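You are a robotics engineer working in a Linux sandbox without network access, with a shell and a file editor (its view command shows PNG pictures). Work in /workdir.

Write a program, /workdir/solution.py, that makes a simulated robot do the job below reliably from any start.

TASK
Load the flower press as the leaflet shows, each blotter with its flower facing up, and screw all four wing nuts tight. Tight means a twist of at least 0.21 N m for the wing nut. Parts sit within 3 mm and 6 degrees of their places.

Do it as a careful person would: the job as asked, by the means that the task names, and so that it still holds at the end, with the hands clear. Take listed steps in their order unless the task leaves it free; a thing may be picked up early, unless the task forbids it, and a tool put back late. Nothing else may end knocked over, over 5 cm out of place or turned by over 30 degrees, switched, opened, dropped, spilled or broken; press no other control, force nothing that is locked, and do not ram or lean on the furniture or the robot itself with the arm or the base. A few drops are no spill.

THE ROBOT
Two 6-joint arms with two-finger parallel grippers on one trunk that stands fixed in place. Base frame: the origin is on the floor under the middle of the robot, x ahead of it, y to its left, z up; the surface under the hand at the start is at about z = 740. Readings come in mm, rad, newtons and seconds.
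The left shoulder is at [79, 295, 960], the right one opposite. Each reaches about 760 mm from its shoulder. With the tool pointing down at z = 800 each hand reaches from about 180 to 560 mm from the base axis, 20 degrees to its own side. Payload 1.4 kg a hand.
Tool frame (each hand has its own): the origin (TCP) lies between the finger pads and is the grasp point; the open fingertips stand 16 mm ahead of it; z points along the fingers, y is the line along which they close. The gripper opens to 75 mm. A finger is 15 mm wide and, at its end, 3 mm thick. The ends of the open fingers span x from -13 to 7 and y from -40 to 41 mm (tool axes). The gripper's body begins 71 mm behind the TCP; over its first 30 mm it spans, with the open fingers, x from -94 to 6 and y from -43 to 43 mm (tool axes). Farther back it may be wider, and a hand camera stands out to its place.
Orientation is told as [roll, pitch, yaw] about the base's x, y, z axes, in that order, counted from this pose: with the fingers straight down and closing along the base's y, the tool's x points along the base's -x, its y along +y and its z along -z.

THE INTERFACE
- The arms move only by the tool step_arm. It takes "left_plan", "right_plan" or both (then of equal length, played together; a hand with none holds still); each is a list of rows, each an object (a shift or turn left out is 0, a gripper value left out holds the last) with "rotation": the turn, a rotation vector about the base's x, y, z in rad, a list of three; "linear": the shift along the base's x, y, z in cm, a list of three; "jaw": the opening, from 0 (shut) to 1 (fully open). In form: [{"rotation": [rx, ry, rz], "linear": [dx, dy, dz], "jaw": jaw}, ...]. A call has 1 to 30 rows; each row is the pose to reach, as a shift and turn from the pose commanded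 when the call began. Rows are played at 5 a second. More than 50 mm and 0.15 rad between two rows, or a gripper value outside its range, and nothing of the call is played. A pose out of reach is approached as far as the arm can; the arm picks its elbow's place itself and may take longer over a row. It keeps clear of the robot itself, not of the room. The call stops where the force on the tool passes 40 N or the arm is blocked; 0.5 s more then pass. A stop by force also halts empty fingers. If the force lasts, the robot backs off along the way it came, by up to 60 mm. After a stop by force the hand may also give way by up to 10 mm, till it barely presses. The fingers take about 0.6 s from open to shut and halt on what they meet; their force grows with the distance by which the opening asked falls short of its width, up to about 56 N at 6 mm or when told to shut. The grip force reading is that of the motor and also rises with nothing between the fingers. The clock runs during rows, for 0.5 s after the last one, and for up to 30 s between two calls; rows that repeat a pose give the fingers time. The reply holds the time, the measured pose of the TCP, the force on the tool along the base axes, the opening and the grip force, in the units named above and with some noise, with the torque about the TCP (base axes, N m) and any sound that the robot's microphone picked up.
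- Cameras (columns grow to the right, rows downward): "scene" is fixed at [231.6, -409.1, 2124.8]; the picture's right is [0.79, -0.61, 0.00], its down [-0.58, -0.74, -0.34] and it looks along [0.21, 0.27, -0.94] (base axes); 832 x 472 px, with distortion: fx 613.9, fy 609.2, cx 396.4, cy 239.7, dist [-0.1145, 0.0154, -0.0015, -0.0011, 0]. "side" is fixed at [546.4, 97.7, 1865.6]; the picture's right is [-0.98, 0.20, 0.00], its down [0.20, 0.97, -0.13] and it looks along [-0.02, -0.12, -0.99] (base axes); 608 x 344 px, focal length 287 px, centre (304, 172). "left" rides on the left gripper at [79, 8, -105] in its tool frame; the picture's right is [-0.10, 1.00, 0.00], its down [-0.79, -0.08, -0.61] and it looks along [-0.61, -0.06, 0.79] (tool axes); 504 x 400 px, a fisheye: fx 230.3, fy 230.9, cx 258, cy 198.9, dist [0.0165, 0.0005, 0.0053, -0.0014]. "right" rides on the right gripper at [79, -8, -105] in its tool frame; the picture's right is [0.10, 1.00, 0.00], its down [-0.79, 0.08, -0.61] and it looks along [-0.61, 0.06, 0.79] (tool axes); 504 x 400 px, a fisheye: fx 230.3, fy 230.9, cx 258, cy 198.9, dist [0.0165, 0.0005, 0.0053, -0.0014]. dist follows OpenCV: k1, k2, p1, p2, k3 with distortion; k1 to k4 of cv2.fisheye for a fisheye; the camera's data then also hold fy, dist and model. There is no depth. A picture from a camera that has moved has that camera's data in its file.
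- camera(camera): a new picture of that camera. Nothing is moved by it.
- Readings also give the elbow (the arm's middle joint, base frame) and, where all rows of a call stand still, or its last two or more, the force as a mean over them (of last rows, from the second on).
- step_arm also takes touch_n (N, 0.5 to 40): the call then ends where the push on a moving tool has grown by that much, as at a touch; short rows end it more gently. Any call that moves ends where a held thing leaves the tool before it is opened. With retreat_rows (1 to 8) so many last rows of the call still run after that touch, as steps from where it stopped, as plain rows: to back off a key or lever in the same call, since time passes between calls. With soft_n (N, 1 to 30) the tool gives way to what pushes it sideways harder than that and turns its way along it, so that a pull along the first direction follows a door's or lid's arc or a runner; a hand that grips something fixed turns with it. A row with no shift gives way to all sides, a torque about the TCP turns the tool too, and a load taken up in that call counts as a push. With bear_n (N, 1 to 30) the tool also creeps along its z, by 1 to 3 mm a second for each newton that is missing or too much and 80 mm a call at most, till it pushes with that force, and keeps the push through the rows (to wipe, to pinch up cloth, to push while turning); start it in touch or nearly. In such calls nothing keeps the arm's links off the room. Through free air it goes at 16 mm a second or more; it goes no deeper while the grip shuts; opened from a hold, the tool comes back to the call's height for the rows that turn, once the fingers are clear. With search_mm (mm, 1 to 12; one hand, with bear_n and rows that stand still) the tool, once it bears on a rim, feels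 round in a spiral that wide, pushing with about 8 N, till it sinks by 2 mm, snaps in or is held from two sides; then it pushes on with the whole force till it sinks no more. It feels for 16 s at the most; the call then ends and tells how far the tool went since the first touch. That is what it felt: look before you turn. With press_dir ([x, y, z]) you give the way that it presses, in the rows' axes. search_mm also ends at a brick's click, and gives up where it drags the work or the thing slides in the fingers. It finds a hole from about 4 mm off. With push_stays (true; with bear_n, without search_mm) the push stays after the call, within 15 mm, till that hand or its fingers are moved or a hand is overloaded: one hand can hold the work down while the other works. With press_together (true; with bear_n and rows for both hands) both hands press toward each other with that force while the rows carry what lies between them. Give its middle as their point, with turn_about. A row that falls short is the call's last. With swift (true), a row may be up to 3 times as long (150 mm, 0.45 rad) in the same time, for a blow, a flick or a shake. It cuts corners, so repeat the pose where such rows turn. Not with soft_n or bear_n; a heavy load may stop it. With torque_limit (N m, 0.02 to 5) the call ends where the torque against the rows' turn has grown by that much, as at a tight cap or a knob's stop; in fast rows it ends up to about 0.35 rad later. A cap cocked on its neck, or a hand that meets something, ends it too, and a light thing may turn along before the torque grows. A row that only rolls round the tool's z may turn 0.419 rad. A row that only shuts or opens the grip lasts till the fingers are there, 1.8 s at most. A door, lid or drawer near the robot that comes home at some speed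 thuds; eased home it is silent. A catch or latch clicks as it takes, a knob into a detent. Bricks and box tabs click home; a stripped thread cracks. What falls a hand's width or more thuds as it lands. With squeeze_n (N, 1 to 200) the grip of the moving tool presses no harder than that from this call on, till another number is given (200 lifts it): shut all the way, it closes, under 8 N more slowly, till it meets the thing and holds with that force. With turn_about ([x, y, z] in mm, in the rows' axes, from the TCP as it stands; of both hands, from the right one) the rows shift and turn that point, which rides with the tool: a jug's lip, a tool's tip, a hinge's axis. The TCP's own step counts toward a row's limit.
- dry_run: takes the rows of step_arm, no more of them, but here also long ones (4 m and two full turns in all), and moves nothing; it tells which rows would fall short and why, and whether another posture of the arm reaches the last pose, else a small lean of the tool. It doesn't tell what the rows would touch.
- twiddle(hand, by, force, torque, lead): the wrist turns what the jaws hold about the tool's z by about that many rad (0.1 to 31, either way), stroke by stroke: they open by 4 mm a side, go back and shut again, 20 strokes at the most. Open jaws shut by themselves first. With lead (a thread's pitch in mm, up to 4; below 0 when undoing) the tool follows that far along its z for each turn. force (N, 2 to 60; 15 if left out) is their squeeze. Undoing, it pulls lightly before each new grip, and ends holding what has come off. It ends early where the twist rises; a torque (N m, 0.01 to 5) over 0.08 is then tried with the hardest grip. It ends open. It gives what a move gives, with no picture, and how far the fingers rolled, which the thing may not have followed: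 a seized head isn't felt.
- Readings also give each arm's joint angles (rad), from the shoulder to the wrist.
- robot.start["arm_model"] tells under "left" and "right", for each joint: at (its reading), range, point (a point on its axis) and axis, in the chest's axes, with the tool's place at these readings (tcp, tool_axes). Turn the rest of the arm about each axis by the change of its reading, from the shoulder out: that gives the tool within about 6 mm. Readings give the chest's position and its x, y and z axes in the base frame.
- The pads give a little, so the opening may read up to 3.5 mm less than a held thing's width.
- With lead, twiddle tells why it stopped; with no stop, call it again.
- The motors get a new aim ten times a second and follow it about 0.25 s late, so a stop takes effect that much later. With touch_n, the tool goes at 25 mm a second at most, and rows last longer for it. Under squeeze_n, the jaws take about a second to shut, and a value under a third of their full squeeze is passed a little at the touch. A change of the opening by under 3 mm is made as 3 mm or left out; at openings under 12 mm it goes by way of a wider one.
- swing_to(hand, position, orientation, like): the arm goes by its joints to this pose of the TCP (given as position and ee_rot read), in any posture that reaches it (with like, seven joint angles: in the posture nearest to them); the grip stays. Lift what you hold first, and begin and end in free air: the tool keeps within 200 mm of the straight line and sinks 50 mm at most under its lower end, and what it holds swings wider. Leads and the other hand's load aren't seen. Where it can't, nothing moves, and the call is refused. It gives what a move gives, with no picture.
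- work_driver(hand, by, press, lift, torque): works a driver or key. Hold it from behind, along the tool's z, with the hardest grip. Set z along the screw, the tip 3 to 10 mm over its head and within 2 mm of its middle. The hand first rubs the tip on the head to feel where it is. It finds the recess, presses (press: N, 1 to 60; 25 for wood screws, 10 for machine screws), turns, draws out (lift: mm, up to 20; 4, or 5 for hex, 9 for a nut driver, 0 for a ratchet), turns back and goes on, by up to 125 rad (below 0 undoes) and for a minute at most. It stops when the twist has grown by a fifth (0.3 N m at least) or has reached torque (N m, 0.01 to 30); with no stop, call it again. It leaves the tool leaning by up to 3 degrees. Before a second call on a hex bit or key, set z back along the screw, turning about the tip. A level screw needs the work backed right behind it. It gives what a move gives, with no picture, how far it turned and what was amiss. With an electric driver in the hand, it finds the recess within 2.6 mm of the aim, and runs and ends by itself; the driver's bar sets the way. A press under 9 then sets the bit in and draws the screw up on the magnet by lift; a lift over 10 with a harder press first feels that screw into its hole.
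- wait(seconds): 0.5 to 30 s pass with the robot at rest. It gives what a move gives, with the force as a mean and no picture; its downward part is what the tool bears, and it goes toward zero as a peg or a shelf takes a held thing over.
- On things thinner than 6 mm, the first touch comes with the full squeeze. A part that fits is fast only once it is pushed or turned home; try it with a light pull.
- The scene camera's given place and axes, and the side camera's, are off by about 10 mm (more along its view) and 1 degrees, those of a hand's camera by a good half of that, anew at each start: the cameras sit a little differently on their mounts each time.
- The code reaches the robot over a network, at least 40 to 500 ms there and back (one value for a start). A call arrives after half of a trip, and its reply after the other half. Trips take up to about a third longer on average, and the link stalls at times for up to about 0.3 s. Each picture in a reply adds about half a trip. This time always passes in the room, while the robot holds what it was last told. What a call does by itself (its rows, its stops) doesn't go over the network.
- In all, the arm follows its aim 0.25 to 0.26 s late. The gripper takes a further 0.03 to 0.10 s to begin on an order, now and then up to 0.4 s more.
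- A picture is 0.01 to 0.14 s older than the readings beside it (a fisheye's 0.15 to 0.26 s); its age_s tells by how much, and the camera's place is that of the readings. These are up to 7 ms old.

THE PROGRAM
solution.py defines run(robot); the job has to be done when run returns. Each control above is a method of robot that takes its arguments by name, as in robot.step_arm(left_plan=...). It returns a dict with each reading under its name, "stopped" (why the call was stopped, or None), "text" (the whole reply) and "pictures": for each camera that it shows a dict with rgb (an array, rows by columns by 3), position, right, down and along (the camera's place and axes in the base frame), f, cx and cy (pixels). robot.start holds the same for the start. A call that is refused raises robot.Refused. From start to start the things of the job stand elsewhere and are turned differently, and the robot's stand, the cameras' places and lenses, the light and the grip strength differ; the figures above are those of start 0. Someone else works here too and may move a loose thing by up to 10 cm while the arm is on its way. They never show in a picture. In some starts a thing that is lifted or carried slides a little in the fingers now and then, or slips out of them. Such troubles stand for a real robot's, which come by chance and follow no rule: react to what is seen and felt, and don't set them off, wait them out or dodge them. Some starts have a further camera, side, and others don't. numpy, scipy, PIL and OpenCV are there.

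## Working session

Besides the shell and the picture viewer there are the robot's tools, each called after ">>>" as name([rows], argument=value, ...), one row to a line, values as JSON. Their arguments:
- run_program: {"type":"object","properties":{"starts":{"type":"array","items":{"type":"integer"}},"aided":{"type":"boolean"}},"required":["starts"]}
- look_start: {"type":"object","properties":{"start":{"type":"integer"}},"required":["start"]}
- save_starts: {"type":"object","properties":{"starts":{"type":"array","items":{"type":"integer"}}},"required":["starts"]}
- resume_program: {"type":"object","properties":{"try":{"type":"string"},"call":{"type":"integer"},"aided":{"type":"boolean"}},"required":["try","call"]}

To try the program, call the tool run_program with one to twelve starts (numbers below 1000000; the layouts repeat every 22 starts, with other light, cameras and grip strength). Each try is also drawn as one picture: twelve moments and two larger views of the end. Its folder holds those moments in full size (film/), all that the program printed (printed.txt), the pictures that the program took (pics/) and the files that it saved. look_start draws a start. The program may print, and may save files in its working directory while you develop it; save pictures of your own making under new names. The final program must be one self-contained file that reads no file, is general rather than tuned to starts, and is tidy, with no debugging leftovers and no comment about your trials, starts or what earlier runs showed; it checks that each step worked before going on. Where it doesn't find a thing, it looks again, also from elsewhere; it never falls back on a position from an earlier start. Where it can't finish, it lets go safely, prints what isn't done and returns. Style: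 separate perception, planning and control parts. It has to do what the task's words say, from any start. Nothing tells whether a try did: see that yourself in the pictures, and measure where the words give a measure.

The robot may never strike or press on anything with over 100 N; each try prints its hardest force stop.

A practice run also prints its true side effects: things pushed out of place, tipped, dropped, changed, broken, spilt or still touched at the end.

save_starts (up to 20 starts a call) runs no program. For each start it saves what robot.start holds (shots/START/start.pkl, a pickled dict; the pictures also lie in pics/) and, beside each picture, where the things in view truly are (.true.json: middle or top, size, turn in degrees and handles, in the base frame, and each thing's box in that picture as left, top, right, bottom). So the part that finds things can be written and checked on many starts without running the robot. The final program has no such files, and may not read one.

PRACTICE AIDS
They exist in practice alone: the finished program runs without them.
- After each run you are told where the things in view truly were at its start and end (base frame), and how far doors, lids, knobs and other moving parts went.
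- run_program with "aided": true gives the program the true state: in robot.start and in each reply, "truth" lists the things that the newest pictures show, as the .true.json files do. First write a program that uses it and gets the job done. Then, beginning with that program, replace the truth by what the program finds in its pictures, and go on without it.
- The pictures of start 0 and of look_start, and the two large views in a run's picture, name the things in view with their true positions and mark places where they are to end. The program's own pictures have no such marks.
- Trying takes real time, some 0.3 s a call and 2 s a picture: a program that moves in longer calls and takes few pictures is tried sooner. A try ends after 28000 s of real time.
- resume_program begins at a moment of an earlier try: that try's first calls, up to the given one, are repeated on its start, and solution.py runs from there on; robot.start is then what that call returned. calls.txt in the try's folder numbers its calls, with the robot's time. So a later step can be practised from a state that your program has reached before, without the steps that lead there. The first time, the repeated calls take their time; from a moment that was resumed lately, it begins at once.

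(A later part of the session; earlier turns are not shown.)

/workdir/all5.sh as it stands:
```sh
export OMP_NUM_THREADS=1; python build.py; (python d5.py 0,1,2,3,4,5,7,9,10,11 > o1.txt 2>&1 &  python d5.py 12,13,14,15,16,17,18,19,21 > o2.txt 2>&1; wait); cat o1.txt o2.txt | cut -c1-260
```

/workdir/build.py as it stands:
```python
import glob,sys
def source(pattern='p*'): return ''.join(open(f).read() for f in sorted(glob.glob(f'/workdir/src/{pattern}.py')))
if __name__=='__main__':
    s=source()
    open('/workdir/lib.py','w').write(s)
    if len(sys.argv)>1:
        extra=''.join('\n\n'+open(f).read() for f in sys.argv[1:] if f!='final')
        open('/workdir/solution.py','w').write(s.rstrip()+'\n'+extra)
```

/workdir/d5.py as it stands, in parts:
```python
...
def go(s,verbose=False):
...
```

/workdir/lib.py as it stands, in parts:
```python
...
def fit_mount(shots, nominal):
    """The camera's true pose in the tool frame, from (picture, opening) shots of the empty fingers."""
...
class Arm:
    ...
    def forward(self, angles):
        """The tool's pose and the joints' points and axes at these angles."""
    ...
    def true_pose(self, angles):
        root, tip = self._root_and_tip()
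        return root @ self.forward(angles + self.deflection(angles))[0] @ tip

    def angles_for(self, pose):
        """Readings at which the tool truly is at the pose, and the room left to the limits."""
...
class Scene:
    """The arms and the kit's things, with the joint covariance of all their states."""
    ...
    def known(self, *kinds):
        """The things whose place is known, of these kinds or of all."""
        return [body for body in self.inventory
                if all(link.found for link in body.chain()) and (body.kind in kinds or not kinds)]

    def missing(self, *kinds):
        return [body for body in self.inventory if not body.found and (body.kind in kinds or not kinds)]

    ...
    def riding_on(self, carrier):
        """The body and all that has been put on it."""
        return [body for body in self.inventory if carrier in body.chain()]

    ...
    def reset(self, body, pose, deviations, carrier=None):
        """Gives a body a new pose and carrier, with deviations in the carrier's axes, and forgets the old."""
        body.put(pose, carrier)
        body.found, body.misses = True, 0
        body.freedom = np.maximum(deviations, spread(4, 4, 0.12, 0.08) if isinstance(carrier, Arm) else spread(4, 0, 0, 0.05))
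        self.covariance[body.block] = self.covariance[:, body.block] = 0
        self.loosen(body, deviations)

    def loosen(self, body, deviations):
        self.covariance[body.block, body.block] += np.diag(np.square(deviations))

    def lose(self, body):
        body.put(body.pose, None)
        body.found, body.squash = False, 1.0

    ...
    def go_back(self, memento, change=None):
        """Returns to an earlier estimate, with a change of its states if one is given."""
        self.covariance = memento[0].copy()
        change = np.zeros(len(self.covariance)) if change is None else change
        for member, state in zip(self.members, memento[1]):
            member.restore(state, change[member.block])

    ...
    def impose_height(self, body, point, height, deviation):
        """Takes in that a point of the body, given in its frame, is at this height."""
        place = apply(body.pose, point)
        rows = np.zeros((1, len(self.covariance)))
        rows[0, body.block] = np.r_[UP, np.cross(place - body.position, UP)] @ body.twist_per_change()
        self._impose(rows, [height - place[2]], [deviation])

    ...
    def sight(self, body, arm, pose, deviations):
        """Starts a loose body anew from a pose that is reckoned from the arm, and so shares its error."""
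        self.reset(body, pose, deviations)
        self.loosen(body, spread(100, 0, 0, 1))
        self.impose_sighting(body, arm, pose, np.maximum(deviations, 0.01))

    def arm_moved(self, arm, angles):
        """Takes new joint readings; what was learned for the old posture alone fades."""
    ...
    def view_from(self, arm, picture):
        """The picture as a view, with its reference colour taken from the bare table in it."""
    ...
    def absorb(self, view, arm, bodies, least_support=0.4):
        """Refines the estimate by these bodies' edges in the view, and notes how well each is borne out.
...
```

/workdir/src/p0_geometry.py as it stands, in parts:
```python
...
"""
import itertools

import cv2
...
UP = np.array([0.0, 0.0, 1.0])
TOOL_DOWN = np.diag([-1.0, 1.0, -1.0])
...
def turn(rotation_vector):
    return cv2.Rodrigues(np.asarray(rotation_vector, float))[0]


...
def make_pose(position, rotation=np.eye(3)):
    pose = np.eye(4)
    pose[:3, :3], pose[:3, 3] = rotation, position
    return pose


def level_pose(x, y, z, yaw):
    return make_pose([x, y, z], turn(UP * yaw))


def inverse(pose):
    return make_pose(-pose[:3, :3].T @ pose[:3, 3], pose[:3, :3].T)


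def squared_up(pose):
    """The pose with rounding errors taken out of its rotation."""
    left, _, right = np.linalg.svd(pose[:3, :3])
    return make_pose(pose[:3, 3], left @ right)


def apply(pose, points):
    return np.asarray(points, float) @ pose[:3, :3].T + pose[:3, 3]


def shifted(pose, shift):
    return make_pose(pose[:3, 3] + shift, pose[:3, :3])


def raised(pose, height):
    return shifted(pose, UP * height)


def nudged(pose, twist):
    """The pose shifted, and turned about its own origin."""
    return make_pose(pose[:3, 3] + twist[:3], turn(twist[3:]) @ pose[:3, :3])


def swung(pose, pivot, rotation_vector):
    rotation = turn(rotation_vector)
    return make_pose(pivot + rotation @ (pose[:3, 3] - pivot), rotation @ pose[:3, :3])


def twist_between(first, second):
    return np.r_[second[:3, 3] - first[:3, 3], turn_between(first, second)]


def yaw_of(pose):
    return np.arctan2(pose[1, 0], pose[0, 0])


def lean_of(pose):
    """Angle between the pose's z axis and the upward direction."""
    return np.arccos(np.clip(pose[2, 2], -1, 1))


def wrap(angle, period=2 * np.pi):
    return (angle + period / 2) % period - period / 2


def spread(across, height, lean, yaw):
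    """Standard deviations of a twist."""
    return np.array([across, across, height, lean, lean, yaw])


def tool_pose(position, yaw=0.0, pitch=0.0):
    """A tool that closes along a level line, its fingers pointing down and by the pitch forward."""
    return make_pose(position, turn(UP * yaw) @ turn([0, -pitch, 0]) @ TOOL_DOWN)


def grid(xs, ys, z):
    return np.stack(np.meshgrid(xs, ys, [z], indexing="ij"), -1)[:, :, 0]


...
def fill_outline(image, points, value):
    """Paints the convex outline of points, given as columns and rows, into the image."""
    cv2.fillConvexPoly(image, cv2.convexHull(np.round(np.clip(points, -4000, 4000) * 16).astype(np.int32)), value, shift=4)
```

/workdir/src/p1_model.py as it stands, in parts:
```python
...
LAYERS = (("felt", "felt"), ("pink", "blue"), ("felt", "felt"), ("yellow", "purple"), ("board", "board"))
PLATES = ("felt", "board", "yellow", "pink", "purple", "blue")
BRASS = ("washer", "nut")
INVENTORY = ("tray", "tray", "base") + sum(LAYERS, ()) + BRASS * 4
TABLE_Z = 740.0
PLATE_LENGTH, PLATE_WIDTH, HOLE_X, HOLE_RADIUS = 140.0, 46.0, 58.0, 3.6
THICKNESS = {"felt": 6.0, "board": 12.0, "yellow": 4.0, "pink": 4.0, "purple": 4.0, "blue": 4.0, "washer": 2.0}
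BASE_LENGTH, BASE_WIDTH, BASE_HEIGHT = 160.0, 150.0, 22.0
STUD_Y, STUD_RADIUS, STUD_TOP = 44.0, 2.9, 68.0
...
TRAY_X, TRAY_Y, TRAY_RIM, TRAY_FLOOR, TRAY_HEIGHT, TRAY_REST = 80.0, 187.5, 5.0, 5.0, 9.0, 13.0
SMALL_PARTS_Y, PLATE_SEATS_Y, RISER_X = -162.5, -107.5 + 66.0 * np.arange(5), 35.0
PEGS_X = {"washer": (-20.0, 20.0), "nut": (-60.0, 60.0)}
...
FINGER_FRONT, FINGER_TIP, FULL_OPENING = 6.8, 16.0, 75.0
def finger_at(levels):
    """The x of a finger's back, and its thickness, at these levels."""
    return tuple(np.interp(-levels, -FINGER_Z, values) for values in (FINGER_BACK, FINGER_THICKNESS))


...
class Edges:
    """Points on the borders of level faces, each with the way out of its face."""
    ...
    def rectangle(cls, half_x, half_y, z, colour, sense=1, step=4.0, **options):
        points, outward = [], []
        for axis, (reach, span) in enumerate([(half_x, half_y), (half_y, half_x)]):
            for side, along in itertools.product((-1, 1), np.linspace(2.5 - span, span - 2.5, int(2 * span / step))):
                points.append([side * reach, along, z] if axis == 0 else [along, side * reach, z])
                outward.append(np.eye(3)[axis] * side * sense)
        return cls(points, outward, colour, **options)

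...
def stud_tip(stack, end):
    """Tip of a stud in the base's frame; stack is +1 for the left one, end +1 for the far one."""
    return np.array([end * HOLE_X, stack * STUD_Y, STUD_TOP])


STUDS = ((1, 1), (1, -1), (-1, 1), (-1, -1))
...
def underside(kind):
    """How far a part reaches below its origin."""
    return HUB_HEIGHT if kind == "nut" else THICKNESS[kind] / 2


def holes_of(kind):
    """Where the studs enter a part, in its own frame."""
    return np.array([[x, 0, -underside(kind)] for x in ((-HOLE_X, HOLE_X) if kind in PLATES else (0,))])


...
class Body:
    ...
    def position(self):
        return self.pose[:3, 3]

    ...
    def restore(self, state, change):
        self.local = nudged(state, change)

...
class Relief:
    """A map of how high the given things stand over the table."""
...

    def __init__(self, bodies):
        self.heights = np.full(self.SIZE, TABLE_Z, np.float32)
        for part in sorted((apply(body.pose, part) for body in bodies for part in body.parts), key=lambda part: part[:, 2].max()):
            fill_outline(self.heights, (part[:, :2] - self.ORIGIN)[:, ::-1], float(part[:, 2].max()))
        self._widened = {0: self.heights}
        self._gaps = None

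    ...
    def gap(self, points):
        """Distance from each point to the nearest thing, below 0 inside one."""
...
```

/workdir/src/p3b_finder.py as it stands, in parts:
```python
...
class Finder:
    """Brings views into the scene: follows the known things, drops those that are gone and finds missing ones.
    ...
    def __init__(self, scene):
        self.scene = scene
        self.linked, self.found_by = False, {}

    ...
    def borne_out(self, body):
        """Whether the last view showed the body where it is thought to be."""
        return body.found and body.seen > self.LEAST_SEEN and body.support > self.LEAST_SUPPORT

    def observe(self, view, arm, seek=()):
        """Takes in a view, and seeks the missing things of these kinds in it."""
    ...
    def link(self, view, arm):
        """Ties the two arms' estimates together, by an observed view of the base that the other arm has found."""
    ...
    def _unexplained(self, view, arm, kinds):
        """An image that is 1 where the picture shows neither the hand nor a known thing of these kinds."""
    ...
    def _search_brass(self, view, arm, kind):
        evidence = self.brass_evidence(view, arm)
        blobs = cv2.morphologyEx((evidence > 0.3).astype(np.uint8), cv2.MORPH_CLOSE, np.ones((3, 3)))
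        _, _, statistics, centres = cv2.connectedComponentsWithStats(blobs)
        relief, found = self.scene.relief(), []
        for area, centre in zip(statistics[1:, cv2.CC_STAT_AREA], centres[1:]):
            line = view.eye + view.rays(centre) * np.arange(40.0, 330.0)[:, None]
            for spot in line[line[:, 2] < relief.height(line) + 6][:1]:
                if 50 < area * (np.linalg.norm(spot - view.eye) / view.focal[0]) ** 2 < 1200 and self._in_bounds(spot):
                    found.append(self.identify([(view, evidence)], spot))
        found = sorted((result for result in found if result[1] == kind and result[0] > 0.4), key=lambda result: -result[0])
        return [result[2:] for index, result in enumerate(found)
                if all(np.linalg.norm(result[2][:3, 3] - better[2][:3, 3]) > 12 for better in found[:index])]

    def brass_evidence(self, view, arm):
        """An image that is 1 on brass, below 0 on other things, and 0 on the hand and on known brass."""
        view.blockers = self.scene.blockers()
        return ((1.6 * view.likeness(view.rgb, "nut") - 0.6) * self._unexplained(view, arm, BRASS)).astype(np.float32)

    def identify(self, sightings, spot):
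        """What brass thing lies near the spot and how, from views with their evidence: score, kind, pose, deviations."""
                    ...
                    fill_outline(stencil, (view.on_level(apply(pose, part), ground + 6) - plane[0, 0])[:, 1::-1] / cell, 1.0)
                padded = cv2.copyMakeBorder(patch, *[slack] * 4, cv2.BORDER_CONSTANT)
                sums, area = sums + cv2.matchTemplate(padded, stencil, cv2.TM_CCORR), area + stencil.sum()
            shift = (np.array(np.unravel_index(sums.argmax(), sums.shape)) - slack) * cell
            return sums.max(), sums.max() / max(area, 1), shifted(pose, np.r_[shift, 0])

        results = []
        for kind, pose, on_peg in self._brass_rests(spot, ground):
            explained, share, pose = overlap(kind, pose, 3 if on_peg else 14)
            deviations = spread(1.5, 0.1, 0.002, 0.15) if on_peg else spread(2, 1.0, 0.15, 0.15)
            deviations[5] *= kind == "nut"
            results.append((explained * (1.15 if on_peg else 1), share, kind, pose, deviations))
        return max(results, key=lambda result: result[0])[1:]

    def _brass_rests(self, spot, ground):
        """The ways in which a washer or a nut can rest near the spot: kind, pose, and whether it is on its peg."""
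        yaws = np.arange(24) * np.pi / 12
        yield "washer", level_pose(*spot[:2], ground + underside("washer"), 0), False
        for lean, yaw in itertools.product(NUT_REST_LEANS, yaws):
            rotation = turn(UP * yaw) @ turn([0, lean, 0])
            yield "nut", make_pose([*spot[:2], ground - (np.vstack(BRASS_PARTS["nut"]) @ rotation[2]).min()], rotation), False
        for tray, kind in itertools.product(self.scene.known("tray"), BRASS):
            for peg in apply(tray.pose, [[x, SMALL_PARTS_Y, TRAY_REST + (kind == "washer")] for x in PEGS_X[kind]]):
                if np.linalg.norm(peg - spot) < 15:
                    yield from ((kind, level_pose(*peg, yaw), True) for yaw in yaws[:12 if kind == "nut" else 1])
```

View /workdir/v/a.png

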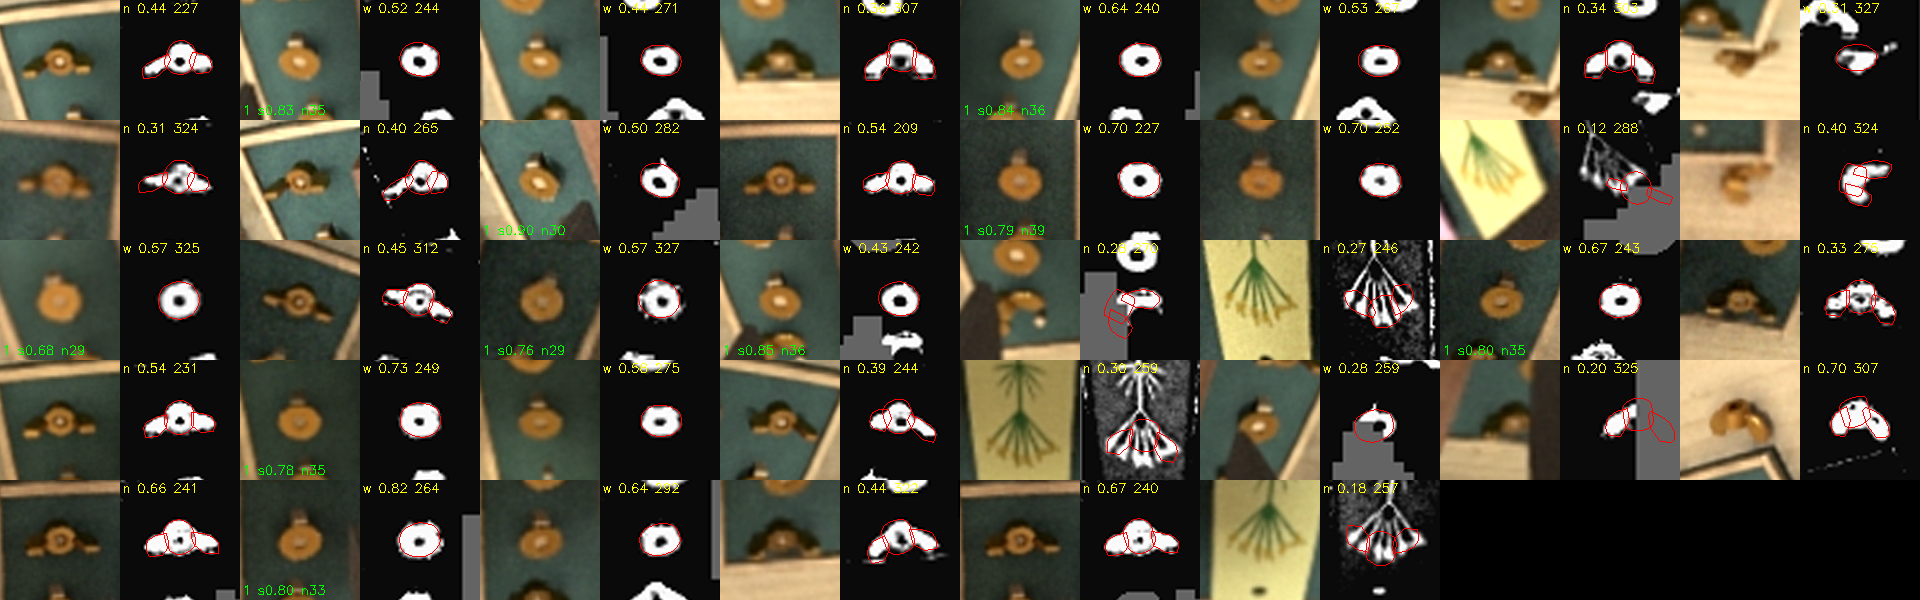

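```bash
cd /workdir; python - <<'E'
p='/workdir/src/p3b_finder.py'; s=open(p).read()
s=s.replace('result[0] > 0.4)','result[0] > 0.3)').replace('self._unexplained(view, arm, BRASS))','self._unexplained(view, arm, BRASS + ("yellow",)))').replace('3 if on_peg else 14','5 if on_peg else 14')
s=s.replace('and 0 on the hand and on known brass."""','and 0 on the hand, known brass and the yellow flower."""')
open(p,'w').write(s)
E
cat > src/p4_planning.py <<'E'
# ======================================================================================
# Planning: where parts belong, how to take them, where to put them, and the ways there
# ======================================================================================

TRAVEL_Z = 865.0
WORK_X = 335.0
LEAST_ROOM = 0.03
PITCHES = np.arange(-0.54, 0.67, 0.06)
SQUEEZE = {"felt": 6.0, "nut": 15.0}


def leaflet_steps():
    """The parts in the leaflet's order, each with its seat in the base's frame."""
    steps, top = [], BASE_HEIGHT
    for layer in LAYERS:
        steps += [(kind, level_pose(0, stack * STUD_Y, top + underside(kind), 0)) for kind, stack in zip(layer, (1, -1))]
        top += THICKNESS[layer[0]]
    for kind in BRASS:
        steps += [(kind, level_pose(*stud_tip(*stud)[:2], top + underside(kind), 0)) for stud in STUDS]
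        top += THICKNESS["washer"]
    return steps


def heading_of(pose):
    """The yaw at which a tool closes along the pose's y axis."""
    return np.arctan2(-pose[0, 1], pose[1, 1])


def lies_over(body):
    return body.kind == "nut" and lean_of(body.pose) > 0.5


def route(arm, goal):
    """Poses that take the tool to the goal: directly if it is near, else up, across by the joints and down."""
    twist = twist_between(arm.pose, goal)
    if np.linalg.norm(twist[:2]) < 20 and np.linalg.norm(twist[3:]) < 0.25:
        return [goal]

    def aloft(pose):
        return raised(pose, max(0.0, TRAVEL_Z - pose[2, 3]))

    first, last = (arm.angles_for(aloft(pose))[0] for pose in (arm.pose, goal))
    shares = np.linspace(0, 1, int(np.abs(last - first).max() / 0.12) + 2)
    return [aloft(arm.true_pose(first + (last - first) * share)) for share in shares] + [goal]


def viewpoint(arm, point, distance, swing=0.0):
    """The most upright pose in reach that aims the tool at the point, turned aside by the swing; None if there is none."""
    bearing = np.arctan2(*(point - arm.points[0])[1::-1])
    for pitch in PITCHES[PITCHES > -0.01]:
        pose = tool_pose(point, 0.6 * bearing + swing, pitch) @ make_pose(-UP * distance)
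        if arm.room(pose) > LEAST_ROOM:
            return pose
    return None


def finger_points(levels, openings):
    """Points, in the tool frame, that outline the fingers at these levels and openings."""
    return np.array([[x, side * (opening / 2 + depth), level]
                     for level, back, thickness in zip(levels, *finger_at(np.array(levels)))
                     for x in np.linspace(back, FINGER_FRONT, 5) for depth in (0, thickness)
                     for side in (-1, 1) for opening in openings])


@functools.lru_cache(maxsize=None)
def hand_points(opening, width):
    """Points on the fingertips as they close, and points on the rest of the hand and its camera."""
    rest = [finger_points([-10.0, -25.0, -40.0, -55.0], [opening]),
            grid(np.linspace(-94, 6, 6), np.linspace(-43, 43, 5), -71).reshape(-1, 3),
            grid([50, 75, 100], [-30, 0, 30], -100).reshape(-1, 3)]
    return finger_points([16.0, 12.0, 7.0, 1.0], np.linspace(opening, width, 3)), np.vstack(rest)


def headroom(relief, pose, opening, width, within=2):
    """How far the hand at the pose is above all that stands within so many mm of its fingertips, or near the rest."""
    tips, rest = (apply(pose, points) for points in hand_points(round(opening), round(width)))
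    return min((tips[:, 2] - relief.height(tips, within)).min(), (rest[:, 2] - relief.height(rest, 10)).min() - 6)


class Grasp:
    """A pinch on a body, told relative to it so that it follows the estimate.

    The pads close along the body's y turned by the heading. They meet it at pad_x in the tool frame, so
    deep from the fingertips; a plate is taken so far along from its middle.
    """

    def __init__(self, arm, body, heading, pitch, along=0.0, pad_x=0.0, slack=0.0, depth=0.0):
        self.arm, self.body, self.heading, self.pitch = arm, body, heading, pitch
        self.along, self.pad_x, self.slack, self.depth = along, pad_x, slack, depth
        self.follow()

    def follow(self):
        """Takes in the body's present pose, and gives the tool's."""
        if self.body.kind in PLATES:
            self.line = self.body.pose @ level_pose(self.along, 0, 0, self.heading)
            self.contacts = apply(self.line, [[0, side * PLATE_WIDTH / 2, 0] for side in (-1, 1)])
        else:
            rotation, points = turn(UP * (heading_of(self.body.pose) + self.heading)), apply(self.body.pose, self.body.points)
            reaches = [side * points @ rotation[:, 1] for side in (-1, 1)]
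            self.contacts = np.array([points[reach > reach.max() - 0.6].mean(0) for reach in reaches])
            self.line = make_pose(self.contacts.mean(0), rotation)
        self.width = (self.contacts[1] - self.contacts[0]) @ self.line[:3, 1]
        return self.pose

    @property
    def opening(self):
        return self.width + self.slack

    @property
    def pose(self):
        return self.line @ tool_pose(np.zeros(3), 0, self.pitch) @ make_pose([-self.pad_x, 0, self.depth - FINGER_TIP])

    def hold(self):
        """How far both contacts lie within the pads."""
        x, _, z = apply(inverse(self.pose), self.contacts).T
        return min((FINGER_TIP - z).min(), 1.5 * (FINGER_FRONT - x).min(), 1.5 * (x - finger_at(z)[0]).min())

    def go_deep(self, relief, within):
        """Takes the greatest useful depth at which the hand is clear, and gives the share of it that holds."""
        wanted = {"washer": 4.0, "nut": 6.0}.get(self.body.kind) or underside(self.body.kind) + 2.5
        for self.depth in np.arange(wanted, 0.9, -0.75):
            if headroom(relief, self.pose, self.opening, self.width, within) > within / 8:
                return self.hold() / wanted
        return 0.0

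    def lean_left(self):
        """The lean that the body keeps if the hand then pitches as far toward upright as it can."""
        x, _, z = self.pose[:3, :3].T @ self.body.pose[:3, 2]
        pitch = np.arctan2(-x, -z)
        return np.arccos(np.clip(np.hypot(x, z) * np.cos(pitch - np.clip(pitch, PITCHES[0], PITCHES[-1])), -1, 1))


def grasps_of(scene, body):
    """The grasps on the body that are in reach and clear of the other things, the best first."""
    relief, scored = scene.relief(body), []
    lying = lies_over(body)
    headings = np.arange(24) * np.pi / 12 if lying or body.kind == "washer" else (0.0, np.pi)
    alongs = (0.0, -14.0, 14.0, -28.0, 28.0, -42.0, 42.0) if body.kind in PLATES else (0.0,)
    pitches = PITCHES[::2] if len(headings) > 2 else PITCHES
    for arm, heading, pitch, along in itertools.product(scene.arms.values(), headings, pitches, alongs):
        grasp = Grasp(arm, body, heading, pitch, along, depth=4.0)
        skew = np.linalg.norm(np.diff(apply(inverse(grasp.line), grasp.contacts)[:, 0])) / grasp.width
        room = arm.room(grasp.pose)
        if room < LEAST_ROOM or skew > 0.6 or arm.room(raised(grasp.pose, 40)) < 0:
            continue
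        for pad_x, slack in itertools.product((0.0, 3.5 * np.sign(pitch)) if lying else (0.0,), (13.0, 7.0)):
            grasp = Grasp(arm, body, heading, pitch, along, pad_x, slack)
            roomy, tight = grasp.go_deep(relief, 4), grasp.go_deep(relief, 2)
            if tight > 0.2:
                score = 0.6 * roomy + 0.6 * tight + 0.03 * slack + 2 * min(room, 0.12) - 0.006 * abs(along) - 0.6 * skew
                score -= 0.5 * grasp.lean_left() + 0.1 * abs(pitch) if lying else 0.5 * abs(pitch)
                scored.append((score - 0.05 * abs(heading_of(grasp.pose)) + 1e-4 * body.position[1] * np.sign(arm.points[0, 1]), grasp))
    return [grasp for _, grasp in sorted(scored, key=lambda pair: -pair[0])]


def lying_on(scene, body):
    """The loose plates that rest on the body."""
    points = apply(body.pose, grid(*(np.arange(low + 2, high - 1, 2) for low, high in body.boxes[0].T[:2]), 0))
    return [other for other in scene.loose(*PLATES) if other is not body and other.position[2] > body.position[2] + 1
            and (Relief([other]).height(points) > body.position[2]).mean() > 0.03]


def plan_loading(scene, body, seat):
    """A grasp with which one hand brings the body to the seat, and the seat turned to suit it; None if there is none."""
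    if lies_over(body) or lying_on(scene, body):
        return None
    base = scene.base.pose
    if body.kind in PLATES:
        yaws = [np.pi * round(wrap(yaw_of(body.pose) - yaw_of(base)) / np.pi)]
    else:
        yaws = np.arange(24) * np.pi / 12
    seats = [seat @ level_pose(0, 0, 0, yaw) for yaw in yaws]
    for grasp in grasps_of(scene, body)[:150]:
        tools = [base @ turned @ inverse(body.pose) @ grasp.pose for turned in seats]
        rooms = np.array([grasp.arm.room(tool, raised(tool, 60)) for tool in tools])
        if rooms.max() > LEAST_ROOM:
            ease = np.minimum(rooms, 0.2) - 0.03 * np.abs([heading_of(tool) for tool in tools]) - (rooms <= LEAST_ROOM)
            return grasp, seats[ease.argmax()]
    return None


def plan_putting_down(scene, arm, body, near, reserved):
    """A tool pose that sets the held body on bare table, as upright as can be and close to a point; None if there is none.

    Reserved are poses of the base that have to stay free.
    """
    relief = Relief([other for other in scene.known() if other is not body], [(pose, scene.base) for pose in reserved])
    table_edge = max(tray.position[0] for tray in scene.known("tray")) - 300
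    spots = grid(np.arange(230, 460, 15.0), np.arange(-420, 421, 15.0), TABLE_Z).reshape(-1, 3)
    spots = spots[np.argsort(np.linalg.norm(spots[:, :2] - near, axis=1))]
    tools = [tool_pose(np.zeros(3), yaw, pitch) for yaw in np.arange(-9, 10) * np.pi / 12 for pitch in PITCHES]

    def awkwardness(tool):
        pose = tool @ body.local
        return lean_of(pose) + (0.3 * abs(yaw_of(pose)) if body.kind in PLATES else 0.04 * abs(wrap(heading_of(tool), np.pi)))

    for tool in sorted(tools, key=awkwardness)[:120]:
        lowest = min(apply(tool @ body.local, body.points)[:, 2].min(),
                     apply(tool, hand_points(round(arm.opening), round(arm.opening))[0])[:, 2].min())
        tool = shifted(tool, np.r_[-(tool @ body.local)[:2, 3], 1.5 - lowest])
        footprint = apply(tool @ body.local, body.edges[0].points)
        places = spots[:, None] + footprint
        free = (relief.gap(places).min(1) > (22 if body.kind in PLATES else 45)) & (places[..., 0].min(1) > table_edge)
        for spot in spots[free][:60:4]:
            pose = shifted(tool, spot)
            if arm.room(pose, raised(pose, 50)) > LEAST_ROOM and headroom(relief, pose, arm.opening + 14, arm.opening) > 0:
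                return pose
    return None


def base_outline(pose):
    return apply(pose, Edges.rectangle(BASE_LENGTH / 2, BASE_WIDTH / 2, 0, "wood").points)


def base_route(scene):
    """Poses along which the base slides out from between the trays to where the hands reach its studs from above."""
    trays, poses = Relief(scene.known("tray")), [scene.base.pose]

    def cost(pose):
        return 0.05 * abs(pose[1, 3]) + 25 * abs(yaw_of(pose)) - min(trays.gap(base_outline(pose)).min(), 16)

    for _ in range(60):
        (x, y), yaw = poses[-1][:2, 3], yaw_of(poses[-1])
        options = [level_pose(x + np.clip(WORK_X - x, -12, 12), y + shift, TABLE_Z, yaw + swing)
                   for shift in (0, -3, 3, -8, 8) for swing in (0, -0.02, 0.02)]
        best = min(options, key=cost)
        if np.allclose(best, poses[-1]):
            break
        poses.append(best)
    return poses


def in_the_way(scene, poses):
    """The loose parts that the base would meet along these poses."""
    swept = Relief([], [(pose, scene.base) for pose in poses])
    return [body for body in scene.loose(*PLATES, *BRASS) if swept.gap(apply(body.pose, body.points)).min() < 4]


def plan_base_grip(scene, poses):
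    """An arm, its tool's pose in the base's frame, and the openings to enter and to hold with; None if there is none.

    The fingers spread between the two near studs, or between the boards once these are on.
    """
    parts = scene.riding_on(scene.base)
    top = max([BASE_HEIGHT] + [body.local[2, 3] + underside(body.kind) for body in parts if body.kind in PLATES])
    if sum(body.kind == "board" for body in parts) == 2:
        point, inward, openings = [-20.0, 0, top], [3.0, 0, -7.0], (20.0, 38.0)
    else:
        point, inward, openings = [-HOLE_X, 0, STUD_TOP], [7.0, 0, min(6.0, STUD_TOP - top - 22)], (50.0, FULL_OPENING)
    arms = sorted(scene.arms.values(), key=lambda arm: abs(arm.points[0, 1] - scene.base.position[1]))
    for pitch, arm in itertools.product(PITCHES[PITCHES > -0.01], arms):
        local = tool_pose(point, 0, pitch) @ make_pose(inward)
        if arm.room(raised(poses[0] @ local, 50), *(pose @ local for pose in poses[::3] + poses[-1:])) > LEAST_ROOM:
            return arm, local, openings
    return None


def turning_range(arm, point):
    """The lowest and the highest yaw between which the upright tool turns about the point."""
    yaws = np.arange(-3.1, 3.11, 0.05)
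    runs, _ = ndimage.label([arm.room(tool_pose(point, yaw)) > 0.02 for yaw in yaws])
    longest = yaws[runs == np.bincount(runs, runs > 0).argmax()]
    return (longest[0], longest[-1]) if runs.any() else (0.0, 0.0)


def turning_arm(scene, stud):
    """The arm that turns a nut on this stud of the base best, and its range of yaws."""
    point = apply(scene.base.pose, stud_tip(*stud))
    ranges = [(arm, turning_range(arm, point)) for arm in scene.arms.values()]
    return max(ranges, key=lambda pair: min(np.ptp(pair[1]), 3.5) - 0.001 * abs(pair[0].points[0, 1] - point[1]))


E
cat > src/p5_control.py <<'E'
# ======================================================================================
# Control: one hand's moves, grips and looks
# ======================================================================================

class Setback(Exception):
    """A step didn't work as planned."""


class Hand:
    """Drives one arm by the poses its tool is truly to have, and feeds the scene with its readings and pictures."""

    ROWS_PER_CALL = 30

    def __init__(self, robot, finder, name):
        self.robot, self.finder, self.scene, self.name = robot, finder, finder.scene, name
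        self.arm, self.side = self.scene.arms[name], 1 if name == "left" else -1
        self.take_in(robot.start)
        self.commanded, self.lag, self.view = self.reading, np.zeros(6), None
        picture = robot.start["pictures"][name]
        camera = make_pose(picture["position"], np.array([picture["right"], picture["down"], picture["along"]]).T)
        self.arm.mount = squared_up(inverse(self.reading) @ camera)

    @property
    def pose(self):
        return self.arm.pose

    @property
    def held(self):
        return next((body for body in self.scene.known() if body.carrier is self.arm), None)

    def take_in(self, reply):
        rotation = Rotation.from_euler("xyz", reply[self.name + "_ee_rot"]).as_matrix() @ TOOL_DOWN
        self.reading = make_pose(reply[self.name + "_position"], rotation)
        self.twist_torque = reply[self.name + "_torque"][2]
        self.arm.opening = reply[self.name + "_width"]
        self.scene.arm_moved(self.arm, self.arm.inverse(self.reading)[0])

    def play(self, commands, opening=None, **options):
        """Plays poses, given as the readings they are to bring; False if a torque limit ended them."""
        for first in range(0, len(commands), self.ROWS_PER_CALL):
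            part = commands[first:first + self.ROWS_PER_CALL]
            twists = [twist_between(self.commanded, command) for command in part]
            rows = [{"linear": (twist[:3] / 10).tolist(), "rotation": twist[3:].tolist()} for twist in twists]
            if opening is not None:
                rows[0]["jaw"] = float(np.clip(opening / FULL_OPENING, 0, 1))
            reply = self.robot.step_arm(**{self.name + "_plan": rows}, **options)
            self.take_in(reply)
            self.commanded = self.reading if reply["stopped"] else part[-1]
            if reply["stopped"] and "torque_limit" in options:
                return False
            if reply["stopped"]:
                raise Setback(f"the {self.name} hand stopped: {reply['stopped']}")
        return True

    def reading_for(self, pose):
        return self.arm.forward(self.arm.angles_for(pose)[0])[0]

    def glide(self, ends, speeds, turn_rate=0.13, hold=1, **options):
        """Goes straight from command to command, at so many mm and rad a row."""
        commands = [self.commanded]
        for end, speed in zip(ends, np.broadcast_to(speeds, len(ends))):
            start = commands[-1]
            twist = twist_between(start, end)
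            rows = int(np.ceil(max(np.linalg.norm(twist[:3]) / speed, np.linalg.norm(twist[3:]) / turn_rate, 1)))
            commands += [nudged(start, twist * (row + 1) / rows) for row in range(rows)]
        return self.play(commands[1:] + commands[-1:] * hold, **options)

    def move(self, *poses, speed=35.0, **options):
        return self.glide([self.reading_for(pose) for pose in poses], speed, **options)

    def travel(self, goal, **options):
        self.move(*route(self.arm, goal), **options)

    def shift(self, height, speed=12.0, **options):
        """Moves the command straight up or down."""
        self.glide([raised(self.commanded, height)], speed, **options)

    def descend(self, goal, speed=4.0, may_touch=False):
        """Comes down onto the pose from above, aiming off by the lag that the last descent left.

        The joints' friction makes the arm end the same way whenever it comes the same way.
        """
        command = nudged(self.reading_for(goal), self.lag)
        run_up = [raised(command, 8)] * 3 if self.pose[2, 3] < goal[2, 3] + 5 else []
        self.glide(run_up + [command], [15.0] * len(run_up) + [speed])
        lag = twist_between(self.reading, self.commanded)
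        lag[2] = self.lag[2] if may_touch else lag[2]
        self.lag = np.clip(lag, -spread(8, 7, 0.04, 0.04), spread(8, 16, 0.04, 0.04))

    def settle(self, goal, tolerance, speed=4.0):
        """Descends onto the pose until it is met; the distance that is left."""
        for _ in range(4):
            self.descend(goal, speed)
            miss = np.abs(self.pose[:3, 3] - goal[:3, 3]).max()
            if miss < tolerance:
                break
        return miss

    def stir(self, radius):
        """Leads the command round a widening level spiral and back, so that a pressed hole can find its stud."""
        shares = np.arange(1, 21) / 20
        circle = np.stack([np.cos(5 * np.pi * shares), np.sin(5 * np.pi * shares), 0 * shares], 1)
        self.play([shifted(self.commanded, radius * (0.4 + 0.6 * share) * way) for share, way in zip(shares, circle)]
                  + [self.commanded] * 2)

    def set_opening(self, opening, squeeze=200.0):
        self.play([self.commanded] * 2, opening, squeeze_n=squeeze)

    def picture(self):
        return self.robot.camera(camera=self.name)["pictures"][self.name]

    def look(self, seek=()):
        if self.held:
            self.scene.loosen(self.held, spread(0.1, 0.15, 0.003, 0.003))
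        self.view = self.scene.view_from(self.arm, self.picture())
        self.finder.observe(self.view, self.arm, seek)

    def calibrate_camera(self):
        """Fits the camera's mount to pictures of the fingers; how well they bear it out."""
        shots = []
        for opening in (34.0, 46.0, 60.0, FULL_OPENING):
            self.set_opening(opening)
            shots.append((self.picture(), self.arm.opening))
        self.arm.mount, support = fit_mount(shots, self.arm.mount)
        return support


class Crew:
    """The two hands, of which one works while the other waits at its own side."""

    def __init__(self, robot, finder):
        self.hands = [Hand(robot, finder, name) for name in finder.scene.arms]

    def call(self, arm):
        for hand in self.hands:
            if hand.arm is not arm and (hand.pose[1, 3] * hand.side < 290 or hand.pose[2, 3] < TRAVEL_Z - 15):
                self.park(hand)
        return next(hand for hand in self.hands if hand.arm is arm)

    @staticmethod
    def park(hand):
        hand.travel(tool_pose([310, 380 * hand.side, 930]))


E
cat > src/p6_skills.py <<'E'
# ======================================================================================
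# Control: looking round, moving parts and turning nuts
# ======================================================================================

class Scout:
    """Takes the hands' cameras to where things can be seen."""

    SEARCH_POINTS = grid([520.0, 610.0, 420.0, 300.0], np.arange(-480, 481, 120.0), TABLE_Z).reshape(-1, 3)

    def __init__(self, finder, crew):
        self.finder, self.scene, self.crew = finder, finder.scene, crew

    def look_at(self, point, distance, seek=INVENTORY, swing=0.0, arm=None):
        """Looks at the point with this arm, or else the nearer; the hand, or None if there is no such viewpoint."""
        for arm in [arm] if arm else sorted(self.scene.arms.values(), key=lambda other: abs(other.points[0, 1] - point[1])):
            pose = viewpoint(arm, np.asarray(point, float), distance, swing)
            if pose is not None:
                hand = self.crew.call(arm)
                hand.travel(pose, opening=FULL_OPENING)
                hand.look(seek)
                return hand
        return None

    def calibrate(self, hand):
        """Calibrates a hand's camera, before other backgrounds too if the fingers stand out badly."""
        fits, nominal = [], hand.arm.mount
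        for x, y, pitch in ((460, 250, 0.25), (420, 350, 0.45), (270, 330, 0.0)):
            hand.arm.mount = nominal
            hand.travel(tool_pose([x, y * hand.side, 900], 0, pitch))
            fits.append((hand.calibrate_camera(), hand.arm.mount))
            if fits[-1][0] > 0.52:
                break
        hand.arm.mount = max(fits, key=lambda fit: fit[0])[1]

    def survey(self):
        """Each hand finds its tray; both find the base, which ties their estimates together; then come the parts."""
        scene, finder = self.scene, self.finder
        for hand in self.crew.hands:
            if hand.arm not in finder.found_by.values():
                self.calibrate(self.crew.call(hand.arm))
            for x, y in ((470, 320), (470, 220), (420, 400), (540, 320), (400, 250)):
                if not any(finder.found_by[tray] is hand.arm for tray in scene.known("tray")):
                    self.look_at([x, y * hand.side, TABLE_Z], 230, ("tray",) + PLATES, arm=hand.arm)
        if scene.missing("tray"):
            raise Setback("a tray isn't to be seen")
        lane = np.mean([apply(tray.pose, [0, -TRAY_Y, 0]) for tray in scene.known("tray")], axis=0)
        arms = sorted(scene.arms.values(), key=lambda arm: -abs(arm.points[0, 1] - lane[1]))
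        for (back, distance), arm in itertools.product(((30, 190), (60, 150), (110, 200), (0, 220), (180, 200)), arms):
            if not finder.linked and not (scene.base.found and finder.found_by[scene.base] is arm):
                hand = self.look_at((scene.base.position if scene.base.found else lane) - [back, 0, 0], distance, ["base"], arm=arm)
                if hand and scene.base.found and finder.found_by[scene.base] is not arm:
                    finder.link(hand.view, arm)
        if not finder.linked:
            raise Setback("the base isn't to be seen by both hands")
        for tray in scene.known("tray"):
            for x in (-70, 40):
                self.look_at(apply(tray.pose, [x, SMALL_PARTS_Y, 0]), 130)

    def find(self, kind, count=1):
        """Looks round, first where such things were last seen, until so many loose ones are known."""
        if len(self.scene.loose(kind)) >= count:
            return
        hints = [body.position * [1, 1, 0] + UP * TABLE_Z for body in self.scene.missing(kind) if body in self.finder.found_by]
        hints += [apply(tray.pose, [x, SMALL_PARTS_Y, 0]) for tray in self.scene.known("tray") for x in (70, -40) if kind in BRASS]
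        nearest = hints[0] if hints else np.array([500.0, 0.0, TABLE_Z])
        points = hints + sorted(self.SEARCH_POINTS, key=lambda point: np.linalg.norm(point - nearest))
        for swing, point in itertools.product((0.0, 0.7, -0.7), points):
            self.look_at(point, 135 if kind in BRASS else 190, swing=swing)
            if len(self.scene.loose(kind)) >= count:
                return
        raise Setback(f"no {kind} is to be seen")

    def inspect(self, body):
        """Settles from several close views what a stray brass thing is and how it lies."""
        spot, sightings = apply(body.pose, body.points.mean(0)), []
        self.scene.lose(body)
        for swing in (0.9, -0.9, 0.0):
            hand = self.look_at(spot, 85, (), swing) or self.look_at(spot, 110, (), swing / 2)
            if hand:
                sightings.append((hand.view, self.finder.brass_evidence(hand.view, hand.arm)))
                arm = hand.arm
        if not (sightings and self.finder.adopt(sightings, arm, spot, body)):
            raise Setback(f"the {body.kind} isn't where it was seen")


class Handler:
    """Picks parts up, threads them onto the studs or puts them down, and slides the base."""

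    def __init__(self, finder, crew):
        self.finder, self.scene, self.crew = finder, finder.scene, crew

    def _see(self, hand, *bodies, seek=()):
        """Looks, once more if need be, and insists that the bodies are where they are thought to be."""
        for _ in range(2):
            hand.look(seek)
            doubtful = [body for body in bodies if not self.finder.borne_out(body)]
            if not doubtful:
                return
        if doubtful[0].carrier is None:
            self.scene.lose(doubtful[0])
        raise Setback(f"the {doubtful[0].kind} isn't where it should be")

    def pick(self, grasp):
        hand, body, planned = self.crew.call(grasp.arm), grasp.body, grasp.body.pose

        def check(seek=()):
            self._see(hand, body, seek=seek)
            change = twist_between(planned, body.pose)
            if np.linalg.norm(change[:3]) > 7 or np.linalg.norm(change[3:]) > 0.45:
                raise Setback(f"the {body.kind} lies otherwise than planned for")

        hand.travel(raised(grasp.pose, 60), opening=grasp.opening)
        check(INVENTORY)
        hand.descend(raised(grasp.follow(), 20), 12.0)
        check()
        grasp.follow()
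        if grasp.go_deep(self.scene.relief(body), 1) <= 0.1:
            raise Setback(f"there is no room to take the {body.kind}")
        hand.settle(raised(grasp.pose, 14), 1.6)
        hand.settle(grasp.pose, 1.0)
        hand.look()
        if np.abs(grasp.follow()[:3, 3] - hand.pose[:3, 3]).max() > 1.5 and hand.settle(grasp.pose, 1.0) > 3.5:
            raise Setback(f"the fingers don't get round the {body.kind}")
        hand.set_opening(0, SQUEEZE.get(body.kind, 10.0))
        self._take(hand, grasp)
        hand.shift(30, 8.0)
        self._check_grip(hand, grasp)

    def _take(self, hand, grasp):
        """Enters the body as held, centred between the pads and squared to them."""
        body, pose, line = grasp.body, grasp.body.pose, grasp.line
        pose = swung(pose, line[:3, 3], np.cross(line[:3, 1], hand.pose[:3, 1]) * (body.kind != "washer"))
        pose = shifted(pose, hand.pose[:3, 1] * ((hand.pose[:3, 3] - line[:3, 3]) @ hand.pose[:3, 1]))
        loose = 4.0 if lies_over(body) else 1.0
        self.scene.reset(body, pose, np.array([1.0, 0.5, 0.6, 0.02, 0.03, 0.03]) * loose, hand.arm)
        body.squash = np.clip((hand.arm.opening + 0.4) / PLATE_WIDTH, 0.7, 1) if body.kind == "felt" else 1.0

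    def _check_grip(self, hand, grasp):
        least = 4.0 if lies_over(grasp.body) else grasp.width * (0.65 if grasp.body.kind == "felt" else 0.8)
        if hand.arm.opening < least:
            raise Setback(f"the fingers didn't get hold of the {grasp.body.kind}")
        if lies_over(grasp.body):
            hand.look()
        else:
            self._see(hand, grasp.body)

    def thread(self, hand, seat):
        """Brings the held part over its studs, finds them, slides it down and lets it go."""
        scene, body, base = self.scene, hand.held, self.scene.base
        holes = holes_of(body.kind)
        entry = raised(seat, STUD_TOP + underside(body.kind) - seat[2, 3])

        def goal(height):
            return base.pose @ raised(entry, height) @ inverse(body.local)

        def gaps():
            """Looks; how far the holes are beside their studs' tips, and how high over them."""
            self._see(hand, body, base)
            offsets = apply(inverse(base.pose) @ body.pose, holes) - apply(entry, holes)
            return np.linalg.norm(offsets[:, :2], axis=1).max(), offsets[:, 2].max()

        scene.loosen(base, spread(1.0, 0, 0, 0.01))
        hand.travel(goal(32), speed=28.0)
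        scene.loosen(body, spread(0.4, 0.4, 0.01, 0.01))
        gaps()
        hand.descend(goal(11), 7.0)
        gaps()
        misses = 0
        for attempt in range(18):
            aim = base.pose[:3, :3] @ (0.45 * np.sqrt(max(misses - 1, 0)) * np.array([np.cos(2.4 * misses), np.sin(2.4 * misses), 0]))
            hand.descend(shifted(goal(3), aim), 3.0)
            if gaps()[0] > 1.0 + np.linalg.norm(aim) + 0.1 * attempt:
                continue
            hand.descend(shifted(goal(-9), aim), 3.0, may_touch=True)
            height = gaps()[1]
            if height > -3.5:
                if body.kind in BRASS and height > -2.5:
                    scene.impose_height(body, holes[0], base.position[2] + STUD_TOP - 0.3, 0.4)
                hand.stir(4.0)
                height = gaps()[1]
            if height < -3.5:
                return self._let_slide(hand, body, seat, goal, gaps)
            misses += 1
        raise Setback(f"the {body.kind} doesn't find its studs")

    def _let_slide(self, hand, body, seat, goal, gaps):
        """Lowers a threaded part till the fingertips are just over what lies below, or a nut meets the thread."""
        scene = self.scene
        tips = apply(inverse(body.local), hand_points(round(hand.arm.opening), round(hand.arm.opening))[0])
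        below = max(-tips[:, 2].min() - underside(body.kind), 0.0)
        height = -11.0 if body.kind == "nut" else seat[2, 3] - underside(body.kind) - STUD_TOP + below + 1.5
        if height < -9:
            hand.glide([nudged(hand.reading_for(goal(height)), hand.lag)], 5.0)
            if body.kind != "nut" and gaps()[1] > height + 4:
                hand.stir(3.0)
        if body.kind == "nut":
            local = inverse(scene.base.pose) @ body.pose
            seat = level_pose(*seat[:2, 3], local[2, 3], yaw_of(local))
        hand.set_opening(min(hand.arm.opening / body.squash + 12, FULL_OPENING))
        body.squash = 1.0
        scene.reset(body, scene.base.pose @ seat, spread(0.4, 1.0, 0.005, 0.1 if body.kind == "nut" else 0.005), scene.base)
        hand.shift(TRAVEL_Z - 20 - hand.pose[2, 3])
        try:
            self._see(hand, body)
        except Setback:
            scene.lose(body)
            raise

    def put_down(self, hand, near, reserved):
        body = hand.held
        goal = plan_putting_down(self.scene, hand.arm, body, near, reserved)
        if goal is None:
            raise Setback(f"there is no free place for the {body.kind}")
        hand.travel(raised(goal, 45), speed=28.0)
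        hand.look()
        hand.descend(raised(goal, 12), 8.0)
        hand.descend(goal, may_touch=True)
        hand.set_opening(min(hand.arm.opening / body.squash + 14, FULL_OPENING))
        rest = level_pose(*body.position[:2], TABLE_Z + underside(body.kind), heading_of(body.pose))
        self.scene.lose(body)
        self.scene.sight(body, hand.arm, rest, spread(3, 0.2, 0.002, 0.1))
        hand.shift(50)

    def slide_base(self, poses):
        """Slides the base along the poses, with the fingers spread inside it."""
        scene, base = self.scene, self.scene.base
        plan = plan_base_grip(scene, poses)
        if plan is None:
            raise Setback("no hand reaches the base")
        arm, local, (entering, holding) = plan
        hand = self.crew.call(arm)
        hand.travel(raised(base.pose @ local, 65), opening=entering)
        self._see(hand, base, seek=INVENTORY)
        hand.descend(raised(base.pose @ local, 32), 10.0)
        self._see(hand, base)
        if np.linalg.norm(base.position - poses[0][:3, 3]) > 15:
            raise Setback("the base stands otherwise than planned for")
        if hand.settle(base.pose @ local, 2.0, 7.0) > 5:
            raise Setback("the fingers don't get into the base")
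        hand.set_opening(holding)
        scene.reset(base, base.pose, spread(1.5, 1, 0.01, 0.02), arm)
        try:
            for stretch in [poses[first:first + 6] for first in range(1, len(poses), 6)]:
                hand.move(*(pose @ local for pose in stretch), speed=12.0)
                scene.loosen(base, spread(1.5, 1, 0.01, 0.03))
                hand.look()
            rest = np.clip(poses[-1][:3, 3] - base.position, -20, 20) * [1, 1, 0]
            hand.glide([shifted(hand.commanded, rest)], 6.0)
            hand.glide([hand.reading], 6.0)
        finally:
            hand.set_opening(entering)
            pose = level_pose(*base.position[:2], TABLE_Z, yaw_of(base.pose))
            scene.sight(base, arm, pose, spread(3, 0, 0, 0.03))
            hand.shift(70)
        self._see(hand, base, seek=INVENTORY)


class Screwer:
    """Runs wing nuts down by their wing tips, and tightens them with the pads across the hub."""

    SEATING_TORQUE, TIGHT_TORQUE, LEAST_TORQUE = 0.12, 0.33, 0.26
    PRESS, STEP = 32.0, 0.07

    def __init__(self, finder, crew):
        self.finder, self.scene, self.crew = finder, finder.scene, crew

    def _axis(self, nut):
        """The top of the nut's hub, taken to be on its stud."""
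        x, y, z = nut.local[:3, 3]
        return apply(self.scene.base.pose, [np.sign(x) * HOLE_X, np.sign(y) * STUD_Y, z])

    def _grip_pose(self, nut, yaw):
        """The upright tool with its fingertips beside the upper part of the hub."""
        return tool_pose(self._axis(nut) - 3 * UP, yaw) @ make_pose([1.5, 0, -FINGER_TIP])

    def _see(self, hand, nut, turned=0.0):
        """Looks at the nut after the hand may have turned it by so much."""
        scene = self.scene
        scene.reset(nut, make_pose(self._axis(nut), turn(UP * (yaw_of(nut.pose) + turned))),
                    spread(0.15, 0.5, 0.003, 0.1), scene.base)
        scene.loosen(scene.base, spread(0.7, 0, 0, 0.015))
        for _ in range(2):
            hand.look()
            if self.finder.borne_out(scene.base) and (self.finder.borne_out(nut) or self.finder.find_wings(hand.view, hand.arm, nut)):
                return
        raise Setback("the nut isn't to be seen on its stud")

    def _approach(self, nut, offset, opening):
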